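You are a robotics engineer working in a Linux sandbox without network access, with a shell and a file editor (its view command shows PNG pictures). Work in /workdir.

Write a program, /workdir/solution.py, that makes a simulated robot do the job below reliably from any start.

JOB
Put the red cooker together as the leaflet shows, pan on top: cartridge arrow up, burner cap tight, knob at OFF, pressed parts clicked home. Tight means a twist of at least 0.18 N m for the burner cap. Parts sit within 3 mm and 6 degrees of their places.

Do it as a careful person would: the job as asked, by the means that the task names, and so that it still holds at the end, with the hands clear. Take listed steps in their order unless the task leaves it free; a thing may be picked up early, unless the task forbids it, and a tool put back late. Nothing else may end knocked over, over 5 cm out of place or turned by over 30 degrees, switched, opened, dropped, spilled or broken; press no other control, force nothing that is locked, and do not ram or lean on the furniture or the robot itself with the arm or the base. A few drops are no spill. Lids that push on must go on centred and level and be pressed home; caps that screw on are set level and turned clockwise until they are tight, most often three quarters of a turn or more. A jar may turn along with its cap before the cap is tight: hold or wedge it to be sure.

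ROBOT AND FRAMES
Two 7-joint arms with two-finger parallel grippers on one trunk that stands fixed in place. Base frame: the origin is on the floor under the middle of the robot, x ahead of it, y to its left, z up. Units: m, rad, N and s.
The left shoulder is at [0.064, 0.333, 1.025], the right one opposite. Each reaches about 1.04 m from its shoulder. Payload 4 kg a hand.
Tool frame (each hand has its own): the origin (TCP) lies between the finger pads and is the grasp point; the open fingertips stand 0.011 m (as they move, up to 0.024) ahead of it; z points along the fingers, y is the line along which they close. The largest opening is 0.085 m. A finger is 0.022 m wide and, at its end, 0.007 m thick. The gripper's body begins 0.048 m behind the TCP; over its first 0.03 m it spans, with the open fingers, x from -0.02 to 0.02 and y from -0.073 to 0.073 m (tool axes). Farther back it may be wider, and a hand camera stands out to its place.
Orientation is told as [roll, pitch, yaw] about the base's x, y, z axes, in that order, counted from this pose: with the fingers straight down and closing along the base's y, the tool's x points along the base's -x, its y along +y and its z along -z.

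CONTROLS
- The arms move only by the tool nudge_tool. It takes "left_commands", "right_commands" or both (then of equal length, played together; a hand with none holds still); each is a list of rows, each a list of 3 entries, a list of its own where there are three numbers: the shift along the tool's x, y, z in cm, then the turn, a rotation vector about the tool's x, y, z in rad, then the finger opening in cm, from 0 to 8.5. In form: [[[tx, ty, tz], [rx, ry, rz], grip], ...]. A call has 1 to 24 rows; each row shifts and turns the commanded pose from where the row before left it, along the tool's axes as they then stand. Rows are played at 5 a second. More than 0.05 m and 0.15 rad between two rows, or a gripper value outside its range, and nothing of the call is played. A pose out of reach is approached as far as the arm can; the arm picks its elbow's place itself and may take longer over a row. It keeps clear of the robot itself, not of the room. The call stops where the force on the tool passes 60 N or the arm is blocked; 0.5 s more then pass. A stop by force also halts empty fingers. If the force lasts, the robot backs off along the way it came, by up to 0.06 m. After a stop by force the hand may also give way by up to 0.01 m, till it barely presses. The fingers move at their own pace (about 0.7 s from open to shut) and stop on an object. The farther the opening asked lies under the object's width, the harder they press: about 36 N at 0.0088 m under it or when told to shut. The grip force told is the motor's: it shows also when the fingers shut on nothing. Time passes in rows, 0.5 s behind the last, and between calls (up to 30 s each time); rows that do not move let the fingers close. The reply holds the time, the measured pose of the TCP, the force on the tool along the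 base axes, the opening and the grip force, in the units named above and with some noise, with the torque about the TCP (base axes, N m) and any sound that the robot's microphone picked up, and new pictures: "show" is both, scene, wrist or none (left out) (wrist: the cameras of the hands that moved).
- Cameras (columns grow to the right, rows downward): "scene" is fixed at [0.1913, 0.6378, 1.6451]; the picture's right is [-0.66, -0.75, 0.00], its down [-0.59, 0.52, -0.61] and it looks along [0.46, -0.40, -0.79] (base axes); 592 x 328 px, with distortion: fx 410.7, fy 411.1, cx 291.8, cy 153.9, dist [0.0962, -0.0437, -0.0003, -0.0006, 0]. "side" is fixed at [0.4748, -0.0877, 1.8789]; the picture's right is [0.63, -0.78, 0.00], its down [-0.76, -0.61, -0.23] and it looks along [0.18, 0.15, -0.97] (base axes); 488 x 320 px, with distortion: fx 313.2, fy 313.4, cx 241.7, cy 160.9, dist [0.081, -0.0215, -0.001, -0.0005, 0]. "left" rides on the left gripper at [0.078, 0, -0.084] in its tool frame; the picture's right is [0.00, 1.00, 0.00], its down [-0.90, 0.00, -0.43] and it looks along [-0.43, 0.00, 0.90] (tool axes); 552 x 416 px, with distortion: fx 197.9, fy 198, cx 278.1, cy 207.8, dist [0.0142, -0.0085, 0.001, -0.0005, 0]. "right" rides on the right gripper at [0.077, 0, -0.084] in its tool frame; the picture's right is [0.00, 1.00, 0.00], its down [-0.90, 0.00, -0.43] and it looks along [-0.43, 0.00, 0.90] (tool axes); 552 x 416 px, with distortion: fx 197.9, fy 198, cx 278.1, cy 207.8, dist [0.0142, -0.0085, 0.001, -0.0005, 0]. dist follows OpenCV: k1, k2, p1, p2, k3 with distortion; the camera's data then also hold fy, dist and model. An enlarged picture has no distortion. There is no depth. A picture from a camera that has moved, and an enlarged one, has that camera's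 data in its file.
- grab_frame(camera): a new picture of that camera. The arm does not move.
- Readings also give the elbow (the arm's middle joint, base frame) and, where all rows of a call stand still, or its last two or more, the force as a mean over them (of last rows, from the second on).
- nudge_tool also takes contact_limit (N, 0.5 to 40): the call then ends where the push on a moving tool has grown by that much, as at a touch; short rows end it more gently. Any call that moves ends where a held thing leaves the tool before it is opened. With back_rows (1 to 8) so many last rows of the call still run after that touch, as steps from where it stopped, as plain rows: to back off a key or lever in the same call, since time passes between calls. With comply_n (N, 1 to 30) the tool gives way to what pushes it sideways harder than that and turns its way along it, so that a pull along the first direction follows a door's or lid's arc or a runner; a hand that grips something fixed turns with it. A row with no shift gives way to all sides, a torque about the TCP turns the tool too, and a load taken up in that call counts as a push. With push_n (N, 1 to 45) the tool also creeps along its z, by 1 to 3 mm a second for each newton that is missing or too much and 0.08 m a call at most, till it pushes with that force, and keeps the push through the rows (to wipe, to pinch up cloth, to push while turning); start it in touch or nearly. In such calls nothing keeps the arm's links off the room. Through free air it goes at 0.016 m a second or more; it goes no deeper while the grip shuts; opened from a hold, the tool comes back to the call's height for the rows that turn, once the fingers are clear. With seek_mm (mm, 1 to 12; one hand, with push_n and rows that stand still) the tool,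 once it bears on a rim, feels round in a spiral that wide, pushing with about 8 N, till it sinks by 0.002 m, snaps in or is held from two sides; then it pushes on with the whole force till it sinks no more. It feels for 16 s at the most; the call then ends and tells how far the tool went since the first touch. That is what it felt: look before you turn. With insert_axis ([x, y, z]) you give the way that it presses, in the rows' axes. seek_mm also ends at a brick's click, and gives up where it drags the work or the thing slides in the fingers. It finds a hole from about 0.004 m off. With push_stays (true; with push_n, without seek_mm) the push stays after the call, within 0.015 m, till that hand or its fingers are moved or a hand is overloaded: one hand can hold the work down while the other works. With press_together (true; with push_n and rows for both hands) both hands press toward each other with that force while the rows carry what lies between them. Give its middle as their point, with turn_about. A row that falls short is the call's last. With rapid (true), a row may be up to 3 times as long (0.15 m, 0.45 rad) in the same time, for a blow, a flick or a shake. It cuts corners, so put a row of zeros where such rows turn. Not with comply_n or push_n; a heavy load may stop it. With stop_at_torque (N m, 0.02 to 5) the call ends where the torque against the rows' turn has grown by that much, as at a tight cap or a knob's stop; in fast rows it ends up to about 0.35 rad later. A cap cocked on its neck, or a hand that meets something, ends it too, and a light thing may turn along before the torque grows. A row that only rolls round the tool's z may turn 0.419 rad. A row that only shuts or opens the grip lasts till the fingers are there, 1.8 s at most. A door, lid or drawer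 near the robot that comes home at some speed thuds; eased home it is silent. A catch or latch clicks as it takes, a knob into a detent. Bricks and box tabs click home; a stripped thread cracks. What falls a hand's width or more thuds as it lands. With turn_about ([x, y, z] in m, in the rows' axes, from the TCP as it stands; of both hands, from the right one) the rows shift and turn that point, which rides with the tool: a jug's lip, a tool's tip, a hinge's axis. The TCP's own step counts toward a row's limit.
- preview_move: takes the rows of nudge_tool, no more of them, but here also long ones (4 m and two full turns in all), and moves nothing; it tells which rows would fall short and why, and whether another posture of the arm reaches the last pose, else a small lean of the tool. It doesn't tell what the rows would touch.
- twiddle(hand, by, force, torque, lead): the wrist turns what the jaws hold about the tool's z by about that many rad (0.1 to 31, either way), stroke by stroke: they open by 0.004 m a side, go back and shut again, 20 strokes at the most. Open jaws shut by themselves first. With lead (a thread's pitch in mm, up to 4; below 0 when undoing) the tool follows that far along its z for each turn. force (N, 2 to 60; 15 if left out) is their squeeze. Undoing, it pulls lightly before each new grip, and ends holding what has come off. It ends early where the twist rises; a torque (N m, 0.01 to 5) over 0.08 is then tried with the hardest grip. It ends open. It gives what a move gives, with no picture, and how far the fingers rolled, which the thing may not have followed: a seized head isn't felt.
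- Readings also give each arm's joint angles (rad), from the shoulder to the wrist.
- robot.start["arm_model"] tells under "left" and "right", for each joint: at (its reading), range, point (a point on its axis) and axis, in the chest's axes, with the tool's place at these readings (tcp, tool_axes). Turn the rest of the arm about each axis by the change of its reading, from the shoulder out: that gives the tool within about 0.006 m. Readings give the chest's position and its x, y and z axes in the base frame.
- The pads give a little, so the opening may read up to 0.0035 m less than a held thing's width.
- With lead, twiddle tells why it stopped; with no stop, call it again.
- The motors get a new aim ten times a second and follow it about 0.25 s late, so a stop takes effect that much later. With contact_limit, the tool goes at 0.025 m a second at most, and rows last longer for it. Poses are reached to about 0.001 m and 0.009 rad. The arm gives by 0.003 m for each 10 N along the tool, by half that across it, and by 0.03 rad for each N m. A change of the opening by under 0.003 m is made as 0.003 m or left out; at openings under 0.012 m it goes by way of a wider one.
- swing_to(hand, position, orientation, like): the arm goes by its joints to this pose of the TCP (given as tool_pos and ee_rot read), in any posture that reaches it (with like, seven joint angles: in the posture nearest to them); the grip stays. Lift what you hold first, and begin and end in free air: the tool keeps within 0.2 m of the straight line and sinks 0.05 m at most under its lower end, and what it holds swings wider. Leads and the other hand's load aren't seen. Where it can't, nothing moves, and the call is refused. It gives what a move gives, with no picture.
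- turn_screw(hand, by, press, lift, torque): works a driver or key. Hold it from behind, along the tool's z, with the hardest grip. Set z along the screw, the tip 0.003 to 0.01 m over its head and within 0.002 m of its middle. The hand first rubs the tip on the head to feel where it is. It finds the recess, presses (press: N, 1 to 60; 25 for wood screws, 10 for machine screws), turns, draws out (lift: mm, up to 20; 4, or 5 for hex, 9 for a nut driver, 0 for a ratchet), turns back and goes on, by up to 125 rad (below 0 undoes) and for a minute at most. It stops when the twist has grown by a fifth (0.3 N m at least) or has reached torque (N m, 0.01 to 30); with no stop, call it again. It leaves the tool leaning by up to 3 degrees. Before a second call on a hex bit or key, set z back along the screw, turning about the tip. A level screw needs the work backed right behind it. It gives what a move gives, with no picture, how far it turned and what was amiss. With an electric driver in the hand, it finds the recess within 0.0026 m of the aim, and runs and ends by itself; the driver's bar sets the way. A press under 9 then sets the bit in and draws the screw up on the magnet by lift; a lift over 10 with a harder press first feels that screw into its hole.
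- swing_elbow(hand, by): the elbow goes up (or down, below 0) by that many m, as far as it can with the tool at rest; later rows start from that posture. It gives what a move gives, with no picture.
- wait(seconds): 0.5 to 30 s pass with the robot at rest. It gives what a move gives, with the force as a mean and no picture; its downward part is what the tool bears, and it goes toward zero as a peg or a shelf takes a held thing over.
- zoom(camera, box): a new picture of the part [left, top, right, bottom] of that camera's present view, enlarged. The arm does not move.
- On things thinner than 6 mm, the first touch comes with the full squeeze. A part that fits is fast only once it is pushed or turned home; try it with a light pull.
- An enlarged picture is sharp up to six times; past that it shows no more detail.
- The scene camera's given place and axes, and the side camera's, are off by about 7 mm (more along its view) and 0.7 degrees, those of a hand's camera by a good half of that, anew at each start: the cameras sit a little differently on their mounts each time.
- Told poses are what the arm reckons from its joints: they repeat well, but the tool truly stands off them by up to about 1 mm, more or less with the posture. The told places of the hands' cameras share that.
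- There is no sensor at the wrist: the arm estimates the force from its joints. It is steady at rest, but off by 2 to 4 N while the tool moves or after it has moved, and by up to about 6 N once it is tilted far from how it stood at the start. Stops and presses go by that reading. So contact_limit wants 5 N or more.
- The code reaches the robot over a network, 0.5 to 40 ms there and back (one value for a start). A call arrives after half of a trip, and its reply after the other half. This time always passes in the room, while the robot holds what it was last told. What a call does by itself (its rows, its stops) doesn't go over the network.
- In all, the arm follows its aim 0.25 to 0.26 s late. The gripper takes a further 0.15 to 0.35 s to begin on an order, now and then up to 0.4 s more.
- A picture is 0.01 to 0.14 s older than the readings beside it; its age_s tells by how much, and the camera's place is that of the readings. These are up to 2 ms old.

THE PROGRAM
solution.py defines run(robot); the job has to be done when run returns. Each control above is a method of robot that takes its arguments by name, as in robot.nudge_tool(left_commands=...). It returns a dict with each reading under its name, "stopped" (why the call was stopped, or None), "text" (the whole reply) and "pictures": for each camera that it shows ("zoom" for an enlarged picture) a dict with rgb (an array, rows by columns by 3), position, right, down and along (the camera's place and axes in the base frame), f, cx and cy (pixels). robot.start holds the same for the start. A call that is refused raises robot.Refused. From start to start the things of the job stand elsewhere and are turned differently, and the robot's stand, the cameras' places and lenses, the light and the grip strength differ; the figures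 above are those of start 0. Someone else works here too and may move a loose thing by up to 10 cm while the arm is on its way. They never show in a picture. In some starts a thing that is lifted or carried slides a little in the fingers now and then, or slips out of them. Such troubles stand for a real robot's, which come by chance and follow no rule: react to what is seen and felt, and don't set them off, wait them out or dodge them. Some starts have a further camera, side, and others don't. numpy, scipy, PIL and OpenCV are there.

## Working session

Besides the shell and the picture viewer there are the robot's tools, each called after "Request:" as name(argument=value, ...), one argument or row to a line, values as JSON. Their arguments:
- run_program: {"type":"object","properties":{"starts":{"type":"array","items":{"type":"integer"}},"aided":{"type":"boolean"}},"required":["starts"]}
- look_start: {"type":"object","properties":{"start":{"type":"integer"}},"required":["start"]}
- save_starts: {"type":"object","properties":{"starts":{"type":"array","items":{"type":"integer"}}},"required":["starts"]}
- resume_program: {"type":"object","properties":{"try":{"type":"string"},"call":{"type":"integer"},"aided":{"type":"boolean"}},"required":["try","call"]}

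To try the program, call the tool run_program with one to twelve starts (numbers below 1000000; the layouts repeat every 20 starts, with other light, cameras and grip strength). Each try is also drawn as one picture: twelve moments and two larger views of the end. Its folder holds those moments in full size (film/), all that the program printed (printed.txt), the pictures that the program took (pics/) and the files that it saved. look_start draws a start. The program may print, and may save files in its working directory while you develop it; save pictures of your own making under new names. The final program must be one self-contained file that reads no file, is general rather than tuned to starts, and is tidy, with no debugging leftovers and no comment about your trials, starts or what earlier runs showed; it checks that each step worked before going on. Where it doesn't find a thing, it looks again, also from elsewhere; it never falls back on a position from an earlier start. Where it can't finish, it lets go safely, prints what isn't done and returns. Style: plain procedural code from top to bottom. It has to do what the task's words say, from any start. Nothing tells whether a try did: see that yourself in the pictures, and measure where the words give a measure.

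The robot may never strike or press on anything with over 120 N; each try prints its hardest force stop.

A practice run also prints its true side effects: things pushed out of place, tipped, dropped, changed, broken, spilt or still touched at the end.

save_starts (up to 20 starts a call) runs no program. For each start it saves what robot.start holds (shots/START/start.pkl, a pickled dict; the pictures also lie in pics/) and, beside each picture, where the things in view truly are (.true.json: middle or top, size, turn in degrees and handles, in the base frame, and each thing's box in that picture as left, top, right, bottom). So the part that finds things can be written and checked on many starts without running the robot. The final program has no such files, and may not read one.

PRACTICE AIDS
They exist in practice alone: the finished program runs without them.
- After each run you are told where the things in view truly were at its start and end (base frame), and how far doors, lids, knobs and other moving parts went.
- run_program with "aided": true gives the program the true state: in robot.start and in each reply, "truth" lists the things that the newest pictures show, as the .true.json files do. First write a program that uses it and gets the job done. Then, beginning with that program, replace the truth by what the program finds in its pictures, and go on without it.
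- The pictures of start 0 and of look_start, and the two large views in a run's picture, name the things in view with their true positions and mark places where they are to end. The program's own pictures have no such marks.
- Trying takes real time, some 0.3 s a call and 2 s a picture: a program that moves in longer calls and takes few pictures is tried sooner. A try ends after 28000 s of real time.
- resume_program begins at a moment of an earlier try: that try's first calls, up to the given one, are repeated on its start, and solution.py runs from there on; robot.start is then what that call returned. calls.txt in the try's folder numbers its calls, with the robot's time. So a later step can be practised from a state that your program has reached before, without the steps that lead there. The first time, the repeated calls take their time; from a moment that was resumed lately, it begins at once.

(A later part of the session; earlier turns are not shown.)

```bash
cd /workdir; wc -l src/*.py; ls
```

```text
   79 src/a_geom.py
  139 src/b_arm.py
   67 src/c_cam.py
  129 src/d_shape.py
  101 src/e_parts.py
  259 src/f_fit.py
   55 src/g_cal.py
  187 src/h_find.py
  114 src/i_travel.py
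  271 src/j_plan.py
  163 src/k_locate.py
  262 src/l_handle.py
   80 src/y_run.py
 1906 total
dev
pics
runs
shots
solution.py
src
st
start0
v
```

```bash
cd /workdir; cat src/j_plan.py
```

```text
# ---------------------------------------------------------------- grips and seats

def grips(width, tips, tilts, turns=(0,), seats=True, cost=0, base=STILL):
    """Ways to hold a part: the middle of the finger tips at `tips` (mm), the tool tilted about the closing line."""
    found = []
    for tilt, side, yaw in itertools.product(tilts, (0, np.pi), turns):
        axes = turn(EY * tilt * DEG) @ FINGERS_DOWN @ turn(EZ * side)
        pose = spin(yaw * DEG) @ base @ frame(np.array(tips) * MM - axes[:, 2] * finger_tip(width * MM), axes)
        found.append({"pose": pose, "width": width * MM, "seats": seats, "cost": cost + (tilt / 30) ** 2 * (abs(tilt) <= 30)})
    return found


def side_grips(width, lowest, past, tilts, **more):
    """Grips on a round part that may be lying: the pads end `lowest` over its foot and `past` beyond its axis."""
    return [grip for tilt in tilts for grip in
            grips(width, (10 * abs(np.cos(tilt * DEG)) - past, 0, lowest + 10 * np.sin(tilt * DEG)), [tilt], **more)]


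def end_grips(length, pasts, **more):
    """Grips on both ends of a lying part."""
    base = frame(EZ * length * MM / 2, LENGTHWISE)
    return [grip for past in pasts for grip in grips(length, (0, 0, -past), [0], base=base, seats=False, cost=8 / past, **more)]


def corner_grips(kind, slant):
    """Grips on a lying round part from corner to corner. It may swing into line, and is then held by its least width."""
    axes = LENGTHWISE @ turn(EZ * slant * DEG)
    corners, least = MODELS[kind]["corners"] @ axes, np.ptp(MODELS[kind]["corners"][:, 0])
    low, high = (corners[abs(corners[:, 1] - end) < 0.3 * MM].mean(0) for end in np.sort(corners[:, 1])[[0, -1]])
    (askew, width, _), base = abs(high - low) / MM, frame(axes @ (low + high) / 2, axes)
    return [{**grip, "least": least} for aside in (-3, 0, 3)
            for grip in grips(width, (aside, 0, -3.5), (-26, -13, 0, 13, 26), base=base, seats=False, cost=askew / 3 + abs(aside))]


def flat_grips(width, base):
    """Grips on two edges of a prong that lies flat. Only the slanting ones can stand it up."""
    return [grip for side, (tilt, out, down), (spare, cost) in itertools.product(
                (-1, 1), ((35, 6.4, 8), (45, 4.9, 7.8), (55, 3.8, 7), (90, -1.2, 0)), ((0, 2), (0.9, 4)))
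            for grip in grips(width, (side * (out + spare), 0, -down), [side * tilt], base=base, seats=tilt < 90, cost=cost)]


AROUND, LENGTHWISE = np.arange(0, 360, 15), np.array([EY, EZ, EX]).T
PRONG_EDGES = frame((-0.45 * MM, 0, 42.2 * MM), turn(EY * 4.9 * DEG)) @ spin(-np.pi / 2)
PRONG_NECK = frame((7.2 * MM, 0, 20.5 * MM), turn(EY * 2.4 * DEG)) @ spin(-np.pi / 2)
PAN_WALL = frame((0, 57.4 * MM, 42 * MM), turn(EX * -2.8 * DEG))
GRIPS = {"pin": grips(12, (0, 0, 19), (0, 15)) + side_grips(12, 13, 5, (35, 45, 55), cost=1) + end_grips(40, (5, 2.5))
         + [grip for lowest, cost in ((9, 0), (-8, 2), (20, 2)) for grip in side_grips(12, lowest, 5, (70, 90, 110), seats=False, cost=cost)],
         "drum": grips(52, (0, 0, 8), (0, 10, 20)) + side_grips(52, 2, 13, (45, 60, 90, 135), seats=False) + end_grips(26, [2]),
         "cap": grips(55.6, (0, 0, 4), [0]) + side_grips(55.6, 2, 10, (10, 20, 45), seats=False),
         "plate": grips(11, (74, 0, 4), [0], [45]) + grips(11, (74, 0, 6), (-12, 12), [45], cost=2),
         "prong": grips(4, (10, 0, 25), range(-30, 31, 10)) + grips(65.3, (0, 0, -5.5), range(-18, 19, 6), base=PRONG_EDGES, cost=1)
         + flat_grips(65.3, PRONG_EDGES) + flat_grips(46.6, PRONG_NECK),
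         "cartridge": grips(65, (-10, 0, 56), [90], AROUND) + grips(65, (-8, 0, 56), (60, 75, 105, 120), AROUND[::2], cost=0.5),
         "hood": grips(15.4, (0, 0, 49), [0]) + grips(15.4, (0, 0, 52), (-25, -12, 12, 25)),
         "lever": grips(18, (0, 0, 7), (0, 12, 24)) + side_grips(18, 2, 8, (35, 45, 55, 70, 90, 110), seats=False)
         + side_grips(18, 2, 8, [135], seats=False, cost=2) + end_grips(24, (8, 4)),
         "knob": grips(10, (0, 0, 15.5), [0]) + grips(10, (0, 0, 18), (-24, -12, 12, 24)) + end_grips(28, [10], turns=AROUND[::2])
         + side_grips(32, 1.5, 10, (10, 30), seats=False, turns=AROUND) + side_grips(32, 1.5, 14, (45, 60, 90, 135), seats=False, turns=AROUND),
         "pan": [grip for tilt in (-30, -15, 0, 15, 30)
                 for grip in grips(5, (-14 * np.tan(tilt * DEG), 0, 0), [tilt], AROUND[4:-3] - 90, base=PAN_WALL)]}
ROUND, PRESSED = ("pin", "drum", "cap", "lever"), ("pin", "lever", "knob")
# Turns about its own axis that leave a part as it was.
SAME = {**dict.fromkeys(ROUND, AROUND), "plate": (0, 90, 180, 270)}
# How far the tool may be twisted off a grip for the pick (degrees); the part falls into line.
SKEWS = {"pin": (0, -10, 10, -20, 20, -30, 30), "lever": (0, -10, 10, -20, 20)}
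REGRIP_COST = 6


def spare_grips(kind):
    """Second-rate grips for tight places: the usual ones off centre or less deep, and those from corner to corner."""
    step, shallow = (22 if kind == "cartridge" else 5) * MM, (0 if kind == "prong" else 2.5) * MM
    found = [{**grip, "pose": grip["pose"] @ frame((k * step, 0, -back)), "cost": grip["cost"] + 2 * abs(k) + back / MM}
             for grip in GRIPS[kind] for k in (-1, 0, 1) for back in {0, shallow}]
    return found + [grip for slant in range(-60, 61, 6) if kind in SKEWS for grip in corner_grips(kind, slant)]


def seat(x, y, z, yaw=0):
    return frame((x * MM, y * MM, z * MM)) @ spin(yaw * DEG)


# Each part's place on the case, how far over it (mm) the part comes free, and how far over it the part has found its way in.
SEATS = {"pin": (seat(*SOCKET, 40.3), 9, 5), "drum": (seat(*BURNER, 45.5), 38, 6), "cap": (seat(*BURNER, 72.2), 11, 7),
         "plate": (seat(*BURNER, 50), 36, 6),
         **{name: (seat(*BURNER, 53, yaw) @ seat(67, 0, 0), 9, 6) for name, yaw in zip(PRONGS, (-45, -135, 45, 135))},
         "cartridge": (seat(85, BAY_AXIS, 48.6) @ frame(axes=turn(EY * -np.pi / 2)), 45, 5),
         "hood": (seat(17.5, BAY_AXIS + 0.3, 40.1), 42, 3.5), "lever": (seat(*LOCK_PEG, 62.5), 13, 8),
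         "knob": (seat(*KNOB_PEG, 62.5, 180), 13, 8), "pan": (seat(*BURNER, 98, 110), 6, 6)}


def seat_of(thing):
    """Where a part is to go; the prongs follow the plate's play in the case."""
    on_plate = thing in PRONGS and "plate" in S["seated"]
    return S["where"]["case"] @ (S["seated"]["plate"] @ inverse(SEATS["plate"][0]) if on_plate else STILL) @ SEATS[thing][0]


def alike(thing, pose):
    """The poses in which a part looks the same; a round part that leans is counted from its level diameter."""
    if kind_of(thing) in ROUND and abs(pose[2, 2]) < 0.995:
        pose = pose @ spin(bearing(pose[2, :2]))
    return np.array([pose @ spin(yaw * DEG) for yaw in SAME.get(kind_of(thing), (0,))])


# ---------------------------------------------------------------- planning a pick and place

def backed(pose, distance):
    """The tool pose drawn back, as nearly upward as the pads' faces allow."""
    return shifted(pose, distance * unit(EZ - pose[2, 1] * pose[:3, 1]))


def pose_costs(hand, poses, width, rise):
    """How awkward each tool pose is; endless where it is out of reach or in the ground."""
    margin = np.minimum(reach_margin(hand, poses), reach_margin(hand, poses + frame(EZ * rise) - STILL) + 0.1)
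    costs = np.where(margin > 0, 1.5 * (1 - margin) ** 2 + 2 * (1 + poses[:, 2, 2]) + (poses[:, 2, 1] / 0.25) ** 2, np.inf)
    able = poses[np.isfinite(costs)]
    points = hand_shape(width)["corners"] @ able[:, :3, :3].transpose(0, 2, 1) + able[:, None, :3, 3]
    costs[np.isfinite(costs)] += np.where((points[..., 2] > ground(points) + 0.3 * MM).all(1), 0, np.inf)
    return costs


def pick_poses(thing, poses, grip):
    """Tool poses that take the part at any of its poses, the grips they end in, and how much they are skewed."""
    skews = np.array(SKEWS.get(thing, [0]) if abs(grip["pose"][2, 1]) < 0.1 else [0]) * DEG
    picks = (poses @ grip["pose"])[:, None] @ np.array([spin(skew) for skew in skews])
    return picks.reshape(-1, 4, 4), np.tile(abs(skews), len(poses))


def clearest(poses, costs, extra, width, things, limit):
    """The cheapest of the poses once crowding is counted in: cost, index and the opening to come and go with."""
    best = (limit, None, None)
    for k in np.argsort(costs)[:24]:
        if costs[k] >= best[0]:
            break
        shut = gap(hand_shape(width), poses[k], things, 7 * MM, 0.3 * MM)
        for spare in (8 * MM, 5.5 * MM, 3.5 * MM) if shut > 1.5 * MM else ():
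            wide, room = min(width + 2 * (spare + extra[k]), 0.085), min(shut, spare - MM)
            for distance in (0, 0.01, 0.025, 0.045):
                room = min(room, gap(hand_shape(wide), backed(poses[k], distance), things, 7 * MM, 0.3 * MM)) if room > 1.5 * MM else 0
            if room > 1.5 * MM:
                best = min(best, (costs[k] + 14 * MM / room - 2, k, wide), key=lambda item: item[0])
            if room >= spare - MM - 1e-9:
                break
    return best


def plan_move(thing, goals, later, choices, things, limit, tries=60):
    """The easiest way to take a part to one of the goals by one of the (hand, grip) choices; `later` is what each goal leaves to do."""
    starts, options, best = alike(thing, S["where"][thing]), [], {"cost": limit}
    for hand, grip in choices:
        picks, skews = pick_poses(thing, starts, grip)
        pick_costs = pose_costs(hand, picks, grip["width"], 0.02) + 4 * skews + 0.3 * (hand != S["hand"])
        if np.isfinite(pick_costs.min()):
            place_costs = pose_costs(hand, goals @ grip["pose"], grip["width"], 0.04) + grip["cost"] + later
            options.append((pick_costs.min() + place_costs.min(), hand, grip, picks, skews, pick_costs, place_costs))
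    for bound, hand, grip, picks, skews, pick_costs, place_costs in sorted(options, key=lambda option: option[0])[:tries]:
        if bound >= best["cost"]:
            break
        extra = 12 * MM * np.tan(skews) + grip["width"] / 2 * (1 / np.cos(skews) - 1)
        pick_cost, i, wide = clearest(picks, pick_costs, extra, grip["width"], things, best["cost"] - place_costs.min())
        if i is not None:
            cost, j, release = clearest(goals @ grip["pose"], place_costs + pick_cost, np.zeros(len(goals)), grip["width"], things, best["cost"])
            if j is not None:
                best = {"cost": cost, "hand": hand, "grip": grip, "pick": picks[i], "wide": wide, "goal": goals[j], "release": release,
                        "start": starts[i * len(starts) // len(picks)]}
    return best


def free_spots(thing, things):
    """Some open places on the board, well apart."""
    board, radius = S["where"]["board"], min(shape_of(thing)["radius"], 0.055)
    spots = grid(np.arange(-0.14, 0.1, 0.015), np.arange(-0.44, 0.45, 0.015), [0])
    inland = np.min(np.array([0.165, 0.46]) - abs(spots[:, :2]), axis=1)
    spots = carry(board, spots)
    room = cKDTree(things.data[::5, :2]).query(spots[:, :2])[0] - radius
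    merit = np.minimum(room, 0.05) + 0.5 * np.minimum(inland, 0.06) - 0.1 * np.linalg.norm(spots - middle_of(thing), axis=1)
    chosen = []
    for k in np.argsort(-merit):
        if room[k] > 0.012 and inland[k] > radius + 0.01 and all(np.linalg.norm(spots[k] - other) > 0.045 for other in chosen):
            chosen.append(spots[k])
    return chosen[:16]


def rests_for(thing, things):
    """Poses in which a part may be put down to be taken anew."""
    kind, shape = kind_of(thing), shape_of(thing)
    turns = {"prong": yaws(12) + ON_EITHER_FACE[::3], "cartridge": lying(12, 6), "pin": yaws(12) + lying(12), "lever": yaws(12) + lying(12),
             "drum": yaws(12) + lying(12), "knob": yaws(12) + lying(8, 2)}.get(kind, yaws(12))
    rests = [shifted(resting(shape, axes), spot) for spot in free_spots(thing, things) for axes in turns]
    points, footprints = cloud(shape)[::len(cloud(shape)) // 600 + 1], cKDTree(things.data[::5, :2])
    return np.array([pose for pose in rests if footprints.query(carry(pose, points)[:, :2], distance_upper_bound=0.012)[0].min() > 0.012])


def work_left(thing, rests, goals, later, choices, things, limit):
    """For each rest, about what it costs to take the part on from there to one of the goals."""
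    left = np.full(len(rests), np.inf)
    for hand, grip in choices:
        costs = pose_costs(hand, goals @ grip["pose"], grip["width"], 0.04) + grip["cost"] + later + REGRIP_COST
        cost = clearest(goals @ grip["pose"], costs, np.zeros(len(goals)), grip["width"], things, limit)[0]
        if cost < limit:
            costs = cost + pose_costs(hand, rests @ grip["pose"], grip["width"], 0.02)
            better = np.flatnonzero(costs < np.minimum(left, limit))
            points = carry(grip["pose"], cloud(hand_shape(grip["width"]))[::50])
            points = points @ rests[better, :3, :3].transpose(0, 2, 1) + rests[better, None, :3, 3]
            roomy = better[(things.query(points, distance_upper_bound=0.02)[0] > 0.02).all(1)]
            left[roomy] = costs[roomy]
    if kind_of(thing) in ROUND:
        group = np.unique(np.round(rests[:, :3, 2:].reshape(-1, 6), 3) + 0, axis=0, return_inverse=True)[1].ravel()
        left = np.array([left[group == k].min() for k in group])
    return left


def plan(thing):
    """The next move for a part: to its seat, or to a rest where it can be taken better. None if there is no way."""
    things, every = obstacles(thing), list(itertools.product(HANDS, GRIPS[kind_of(thing)]))
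    goals, choices = alike(thing, seat_of(thing)), [(hand, grip) for hand, grip in every if grip["seats"]]
    best, later = {**plan_move(thing, goals, 0, choices, things, 75), "seats": True}, 0
    rests = rests_for(thing, things) if best["cost"] > REGRIP_COST + 2 else ()
    for moves in (1, 2, 3):
        if len(rests) == 0 or len(goals) == 0 or best["cost"] < REGRIP_COST * moves + 2:
            break
        later = work_left(thing, rests, goals, later, choices, things, best["cost"] - 1)
        goals, later, choices = rests[np.isfinite(later)], later[np.isfinite(later)], every
        found = plan_move(thing, goals, later, choices, things, best["cost"]) if len(goals) else best
        best = {**found, "seats": False} if found["cost"] < best["cost"] else best
    return best if "hand" in best else None


def plan_shift(thing):
    """Any way at all to take a part out of a tight place and put it down in the open."""
    things, choices = obstacles(thing), list(itertools.product(HANDS, spare_grips(kind_of(thing))))
    rests = rests_for(thing, things)
    found = plan_move(thing, rests, 0, choices, things, 60, len(choices)) if len(rests) else {}
    return {**found, "seats": False} if "hand" in found else None


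def lies_under_something(thing):
    """Whether a small part, lifted straight up, would catch on another."""
    shape, middle = shape_of(thing), middle_of(thing)
    points = middle + 0.93 * (carry(S["where"][thing], cloud(shape)) - middle) + 0.01 * EZ
    return thing in PRESSED and any(hidden(points, middle + 10 * EZ, *other).any() for other in others_than(thing))


def plan_rake(thing):
    """A way to draw a small part out of a tight place between the open fingers. Only loose parts may be nudged."""
    shape, middle = shape_of(thing), middle_of(thing)
    points = carry(S["where"][thing], shape["corners"])
    if thing in PRONGS and S["where"][thing][2, 2] > 0.9:
        return None
    things, fixed = obstacles(thing), obstacles(thing, *set(SEATS) - set(PRONGS))
    footprints, ways = cKDTree(fixed.data[:, :2]), []
    for hand, yaw, tilt, aside in itertools.product(HANDS, AROUND * DEG, np.arange(-2, 3) * 13 * DEG, np.arange(-2, 3) * 3.5 * MM):
        level = S["where"]["board"][:3, :3] @ turn(EZ * yaw)
        axes, wide = level @ turn(EY * tilt) @ FINGERS_DOWN, 2 * abs((points - middle) @ level[:, 1]).max() + 7 * MM
        tips = np.r_[middle[:2], points[:, 2].min() + MM + 8.5 * MM * abs(np.sin(tilt))] + aside * level[:, 0]
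        first = frame(tips - finger_tip(0.012) * axes[:, 2], axes)
        if wide > 0.085 or reach_margin(hand, first) < 0.1 or gap(hand_shape(wide), first, things, 2 * MM, 0.3 * MM) < 1.5 * MM:
            continue
        start = min(gap(hand_shape(wide), backed(first, distance), things, 6 * MM, 0.3 * MM) for distance in (0, 0.01, 0.025, 0.045))
        for sign in (-1, 1):
            room, cost = start, abs(aside) / (7 * MM) + pose_costs(hand, first[None], wide, 0.02)[0]
            for distance in sign * np.arange(1, 11) * 0.01:
                last, end = shifted(first, distance * level[:, 1]), middle + distance * level[:, 1]
                room = min(room, gap(hand_shape(wide), last, fixed, 6 * MM, 0.3 * MM))
                if room < 1.5 * MM or reach_margin(hand, last) < 0 or ground(end) != ground(middle):
                    break
                cost += 0.2 + (gap(hand_shape(wide), last, things, 2 * MM, 0) < 2 * MM)
                if abs(distance) > 0.025 and footprints.query(end[:2])[0] > shape["radius"] + 8 * MM:
                    ways.append({"cost": cost + 14 * MM / room, "hand": hand, "wide": wide, "first": first, "last": last})
                    break
    return min(ways, key=lambda way: way["cost"], default=None)
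```

```bash
cd /workdir; cat src/l_handle.py src/y_run.py
```

```text
# ---------------------------------------------------------------- taking and putting

def pose_in_hand(thing):
    return tool_pose(S["hand"]) @ S["held"][thing]


def tool_for(thing, goal, rise=0):
    return shifted(goal @ inverse(S["held"][thing]), EZ * rise)


def check_hold(thing):
    """See how the part lies between the fingers, for it may have slid. False if it is gone."""
    hand, shape, pose = S["hand"], shape_of(thing), pose_in_hand(thing)
    if opening(hand) < S["width"] - 5 * MM:
        return False
    view, tool = look(hand, ball(carry(pose, shape["middle"]), shape["radius"] + 8 * MM)), tool_pose(hand)
    view["opening"], view["fixed along"], axes = max(view["opening"] - 1.5 * MM, 0), tool[:3, 1], tool[:3, :3]
    tips = carry(tool, EZ * (finger_tip(S["width"]) - 6 * MM))
    pivot, shifts = carry(inverse(pose), tips), grid(np.arange(-12, 13, 2), [0], np.arange(-6, 15, 2)) * MM @ axes.T
    stayed, slid = fit(shape, pose, [view], (0.7, 0.3, 0.7, 0.5, 1, 1), (), (3, 2, 1.5, 1.5), axes, pose, pivot), []
    for angle in range(-72, 73, 6) if thing in PRESSED and stayed[1] < BELIEVED else range(-18, 19, 6):
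        tilted = nudged(pose, np.r_[0, 0, 0, 0, angle * DEG, 0], tips, axes)
        scores = scan(view, shape, [tilted], shifts, 1.5 * MM)[0] - 4 * np.linalg.norm(shifts, axis=1)
        for seed in [shifted(tilted, shifts[scores.argmax()])] + [pose] * (angle == 0):
            found, merit = fit(shape, seed, [view], (2, 0.5, 2, 1.5, 5, 3), (), (4, 2.5, 1.5, 1.5), axes, tilted, pivot)
            slide, tilt = np.linalg.norm(carry(found, pivot) - tips), np.linalg.norm(turn_vector(found @ inverse(pose)))
            slid.append((found, merit - 0.06 - 12 * slide - min(0.2 * tilt, 0.1)))
    pose, score = max([stayed, *slid], key=lambda found: found[1])
    if score > 0.3:
        S["held"][thing] = inverse(tool) @ pose
    return score > 0.3 or opening(hand) > max(S["width"] - 2 * MM, 2 * MM)


def lower(hand, depth, newtons, step=2 * MM):
    """Go straight down until the push has grown that much. True at a touch."""
    return not move(hand, shifted(tool_pose(hand), -depth * EZ), step, contact_limit=newtons)


def let_go(thing, width):
    hand = S["hand"]
    S["where"][thing] = pose_in_hand(thing)
    S["held"].clear()
    set_grip(hand, width)
    move(hand, within_reach(hand, backed(tool_pose(hand), 0.045)), 0.015)


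def note_loss(thing):
    """The part has left the fingers: it is to be looked for under the place where that was noticed."""
    pose = pose_in_hand(thing)
    S["held"].clear()
    points = carry(pose, shape_of(thing)["corners"])
    S["where"][thing] = shifted(pose, EZ * (support(points, thing) - points[:, 2]).max())
    set_grip(S["hand"], 0.06)


def take_hold(thing, way, views):
    """Close the fingers on a part as planned. False if it is no longer there."""
    hand, shape, width = way["hand"], shape_of(thing), way["grip"]["width"]
    least = way["grip"].get("least", width)
    if not travel(hand, within_reach(hand, backed(way["pick"], 0.045))):
        return False
    set_grip(hand, way["wide"])
    view = look(hand, ball(middle_of(thing), shape["radius"] + 8 * MM))
    pose, _ = fit(shape, S["where"][thing], views + [view], (2, 2, 2, 3, 3, 3), others_than(thing), (3, 1.5, 1.5))
    if likeness(shape, [pose], [view], others_than(thing)) < 0.25:
        return False
    tips = carry(way["pick"], EZ * finger_tip(width))
    pick = shifted(way["pick"], carry(pose @ inverse(S["where"][thing]), tips) - tips)
    settle(hand, backed(pick, 0.012))
    move(hand, pick, 0.004, contact_limit=8)
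    set_grip(hand, max(least - 12 * MM, 0))
    short = (inverse(tool_pose(hand)) @ pick)[:3, 3] * [1, 0, 1]
    S["held"][thing], S["width"] = frame(short) @ inverse(way["grip"]["pose"]), min(least, opening(hand) + MM)
    S["taken from"] = pose_in_hand(thing)
    del S["where"][thing]
    if not least - 4.5 * MM < opening(hand) < width + 4.5 * MM:
        let_go(thing, way["wide"])
    return thing in S["held"]


def lift(thing, way):
    """Raise the part a little. False if it is fast or does not come along."""
    hand = way["hand"]
    free = move(hand, within_reach(hand, shifted(tool_pose(hand), 0.03 * EZ)), 0.005, contact_limit=14)
    S["fast"][thing] = S["fast"].get(thing) and not free
    if not check_hold(thing):
        note_loss(thing)
    elif not free:
        put_back(thing, way)
    return thing in S["held"]


def squared(thing, goal):
    """The goal, turned about its axis to suit the hold if the part is round."""
    if kind_of(thing) not in ROUND:
        return goal
    pose = pose_in_hand(thing)
    return frame(goal[:3, 3], swing(pose[:3, 2], goal[:3, 2]) @ pose[:3, :3])


def carry_over(thing, goal, rise):
    """Bring the held part over a goal. False if the arm did not get there or the part is lost."""
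    hand = S["hand"]
    arrived = travel(hand, within_reach(hand, tool_for(thing, goal, rise)))
    if not check_hold(thing):
        note_loss(thing)
    return arrived and thing in S["held"]


def set_into(thing, goal, rise):
    """Lower the held part into a place made for it, feeling for the way in if need be. True once it is in."""
    hand, depth = S["hand"], SEATS[thing][2] * MM
    settle(hand, tool_for(thing, goal, rise + 4 * MM))
    lower(hand, rise + 0.012, 6, 3 * MM)
    note("touch", thing, (pose_in_hand(thing) - goal)[2, 3])
    if (pose_in_hand(thing) - goal)[2, 3] > depth:
        play(hand, [STILL] * 4, push_n=10, seek_mm=4, insert_axis=(-EZ @ tool_pose(hand)[:3, :3]).tolist())
        lower(hand, 0.05, 6)
        note("sought", thing, (pose_in_hand(thing) - goal)[2, 3], (pose_in_hand(thing) - goal)[:2, 3] * 1e3)
    return (pose_in_hand(thing) - goal)[2, 3] < depth


def put_down(thing, goal, release):
    """Set the held part down on something level, or a prong into the rack."""
    hand, arrived = S["hand"], carry_over(thing, goal, 0.03)
    if arrived and thing in PRONGS:
        set_into(thing, goal, 0.011)
    elif thing in S["held"]:
        if arrived:
            settle(hand, tool_for(thing, squared(thing, goal), 6 * MM))
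        lower(hand, 0.25, 5)
    if thing in S["held"]:
        let_go(thing, release)


def put_back(thing, way):
    if np.linalg.norm(pose_in_hand(thing)[:2, 3] - S["taken from"][:2, 3]) > 5 * MM:
        return put_down(thing, S["taken from"], way["wide"])
    lower(S["hand"], 0.06, 5)
    let_go(thing, way["wide"])


def rake_out(thing):
    """Draw a part into the open, and look again at what the hand came near. False if there is no way to."""
    way = plan_rake(thing)
    if way is None:
        return False
    hand = way["hand"]
    if travel(hand, within_reach(hand, backed(way["first"], 0.045))):
        set_grip(hand, way["wide"])
        settle(hand, backed(way["first"], 0.012))
        if move(hand, way["first"], 0.004, contact_limit=8) and move(hand, way["last"], 0.004, contact_limit=10):
            set_grip(hand, 0.008)
        set_grip(hand, way["wide"])
        S["where"][thing] = shifted(S["where"][thing], (tool_pose(hand) - way["first"])[:3, 3] * [1, 1, 0])
        fingers = cKDTree(carry(tool_pose(hand), cloud(hand_shape(way["wide"]))))
        move(hand, within_reach(hand, backed(tool_pose(hand), 0.06)), 0.015)
        set_grip(hand, 0.085)
        for name in set(SEATS) & set(S["where"]) - {thing}:
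            if gap(shape_of(name), S["where"][name], fingers, 4 * MM, -1) < 4 * MM:
                locate(name)
    return True


# ---------------------------------------------------------------- seating

STROKE, THREAD_PITCH, CAP_TORQUE = 90 * DEG, 1.2, 0.3


def peeping_pose(thing, over):
    """A tool pose near `over` from which the camera sees most of the case past a large load."""
    hand, things, points = S["hand"], obstacles(), carry(S["where"]["case"], MODELS["case"]["points"])
    points = points[np.linalg.norm(points - carry(seat_of(thing), shape_of(thing)["middle"]), axis=1) < 0.14]

    def seen(tool):
        camera = tool @ S["mount"][hand]
        blocks = [(shape_of(thing), tool @ S["held"][thing]), (hand_shape(opening(hand)), tool), *others_than()]
        covered = np.any([hidden(points, camera[:3, 3] + 0.01 * camera[:3, 2], *block) for block in blocks], axis=0)
        return (~covered & (unit(points - camera[:3, 3]) @ camera[:3, 2] > 0.75)).sum()

    poses = [shifted(over, 0.09 * heading(k * np.pi / 4) + 0.03 * EZ) for k in range(8)]
    poses = [pose for pose in poses if reach_margin(hand, pose) > 0 and hand_gap(hand, pose, things, 0.012) >= 0.012]
    return max(poses + [over], key=seen)


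def bring_over_seat(thing, offset, rise):
    """Carry the part over its seat and see where the case is from there. False if either fails."""
    hand, goal, views = S["hand"], S["where"]["case"] @ offset, []
    middle = carry(goal, shape_of(thing)["middle"] * [1, 1, 0])
    large = shape_of(thing)["radius"] > 0.06
    if large and travel(hand, peeping_pose(thing, tool_for(thing, goal, rise))):
        views.append(look(hand, ball(middle, 0.14)))
    if not carry_over(thing, goal, rise):
        return False
    return refit_case(views + [look(hand, ball(middle, radius)) for radius in ([0.18] if large else [0.13, 0.05])], S["where"]["case"])


def press_home(hand):
    """Press ever harder until the part clicks."""
    clicks = S["clicks"]
    for newtons in (20, 32, 40):
        lower(hand, 0.045, newtons, 3 * MM)
        if S["clicks"] > clicks:
            break


def stroke_pose():
    """Where the tool begins each stroke on the cap, so that the fingers stay off the spark pin."""
    return seat_of("cap") @ frame(GRIPS["cap"][0]["pose"][:3, 3], tool_axes(np.zeros(3), STROKE / 2))


def screw_on(hand):
    """Turn the cap stroke by stroke. True once it is tight."""
    for _ in range(30):
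        reply = call("twiddle", hand=hand, by=STROKE, force=15, torque=CAP_TORQUE, lead=THREAD_PITCH)
        S["grip"][hand] = opening(hand)
        if "stopped" in reply["text"]:
            return "torque asked" in reply["text"]
        move(hand, stroke_pose())
    return False


def fasten(thing, way, clicks):
    """Press or screw home a part that stands on its seat, and let it go."""
    if thing in PRESSED and S["clicks"] == clicks:
        press_home(way["hand"])
    S["fast"][thing] = screw_on(way["hand"]) if thing == "cap" else S["clicks"] > clicks or S["fast"].get(thing)
    note("fastened", thing, S["fast"][thing], pose_in_hand(thing)[2, 3] - seat_of(thing)[2, 3])
    let_go(thing, way["release"])


def right_in_place(thing, way):
    """Set right a part that stands in its seat: a prong draws the plate along, the knob is turned. Then fasten it."""
    hand, clicks, tool = way["hand"], S["clicks"], tool_for(thing, squared(thing, way["goal"]))
    level = frame(np.r_[tool[:2, 3], tool_pose(hand)[2, 3]], tool[:3, :3])
    if thing == "knob":
        move(hand, level, stop_at_torque=0.5)
    elif thing in PRONGS:
        move(hand, level, MM, contact_limit=8)
    elif thing == "cap":
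        set_grip(hand, way["release"])
    fasten(thing, way, clicks)


def put_on_seat(thing, way):
    """Bring the held part into its seat and fasten it, or else put it back and see whether the case has been moved."""
    hand, rise, clicks = way["hand"], SEATS[thing][1] * MM, S["clicks"]
    offset = inverse(S["where"]["case"]) @ way["goal"]
    if thing == "cap":
        offset = SEATS[thing][0] @ spin(STROKE / 2 - bearing(way["grip"]["pose"][:3, 0]))
    for _ in range(2):
        if not bring_over_seat(thing, offset, rise + 0.015):
            break
        if set_into(thing, squared(thing, S["where"]["case"] @ offset), rise) or S["clicks"] > clicks:
            return fasten(thing, way, clicks)
        if not lift(thing, way):
            break
    if thing in S["held"]:
        put_back(thing, way)
        find_case()


# ---------------------------------------------------------------- the job

LOOSE = ("plate", "cartridge", "hood", "pan")
ATTEMPTS = 14


def is_home(thing):
    """Whether the pictures show a part in its place. One that has clicked or is tight cannot be far from it."""
    sideways, up, turned_by = misfit(thing)
    if thing in (*PRESSED, "cap"):
        return bool(S["fast"].get(thing)) and sideways < 4 * MM and abs(up) < 4.5 * MM and turned_by < 5 * DEG
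    return sideways < 2.3 * MM and abs(up) < 2.5 * MM and turned_by < 4.5 * DEG


def stands_in_seat(thing):
    """Whether a part can be set right without being lifted."""
    sideways, up, _ = misfit(thing)
    upright = angle_between(S["where"][thing][:3, 2], EZ) < 5 * DEG
    return thing in (*PRESSED, "cap", *PRONGS) and upright and sideways < 5 * MM and abs(up) < SEATS[thing][2] * MM


def holds_to_case(thing):
    """Whether lifting the part would take the case along."""
    return bool(S["fast"].get(thing)) or (thing == "cap" and misfit(thing)[1] < 2.5 * MM)


def add_to_cooker(thing):
    pose = min(alike(thing, S["where"].pop(thing)), key=lambda pose: np.linalg.norm(pose - seat_of(thing)))
    S["seated"][thing] = inverse(S["where"]["case"]) @ (pose if thing in LOOSE else seat_of(thing))
    join_up()


def assemble(thing):
    """Work on one part until the pictures show it in its place. False if that does not come about."""
    tried_in_place = False
    for _ in range(ATTEMPTS):
        set_grip(S["hand"], 0.085)
        views = locate(thing)
        if not views:
            return False
        if is_home(thing):
            add_to_cooker(thing)
            return True
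        way = None if misfit(thing)[0] > 0.01 and lies_under_something(thing) else plan(thing) or plan_shift(thing)
        if way is None:
            if not rake_out(thing):
                return False
            continue
        tried_in_place = stands_in_seat(thing) and (holds_to_case(thing) or not tried_in_place)
        if tried_in_place and thing == "cap":
            way.update(pick=stroke_pose(), grip=GRIPS["cap"][0])
        if not take_hold(thing, way, views):
            continue
        if tried_in_place:
            right_in_place(thing, way)
        elif lift(thing, way):
            if way["seats"]:
                put_on_seat(thing, way)
            else:
                put_down(thing, way["goal"], way["release"])
    return False


def run(robot):
    begin(robot)
    try:
        if take_stock():
            for thing in SEATS:
                if not assemble(thing):
                    break
    except robot.Refused as refusal:
        print("A call was refused:", refusal)
    for thing in list(S["held"]):
        lower(S["hand"], 0.25, 5)
        let_go(thing, opening(S["hand"]) + 0.012)
    travel(S["hand"], parking_pose(S["hand"]))
    missing = [thing for thing in SEATS if thing not in S["seated"]]
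    print("Not done: " + ", ".join(missing) if missing else "The cooker is put together.")
```

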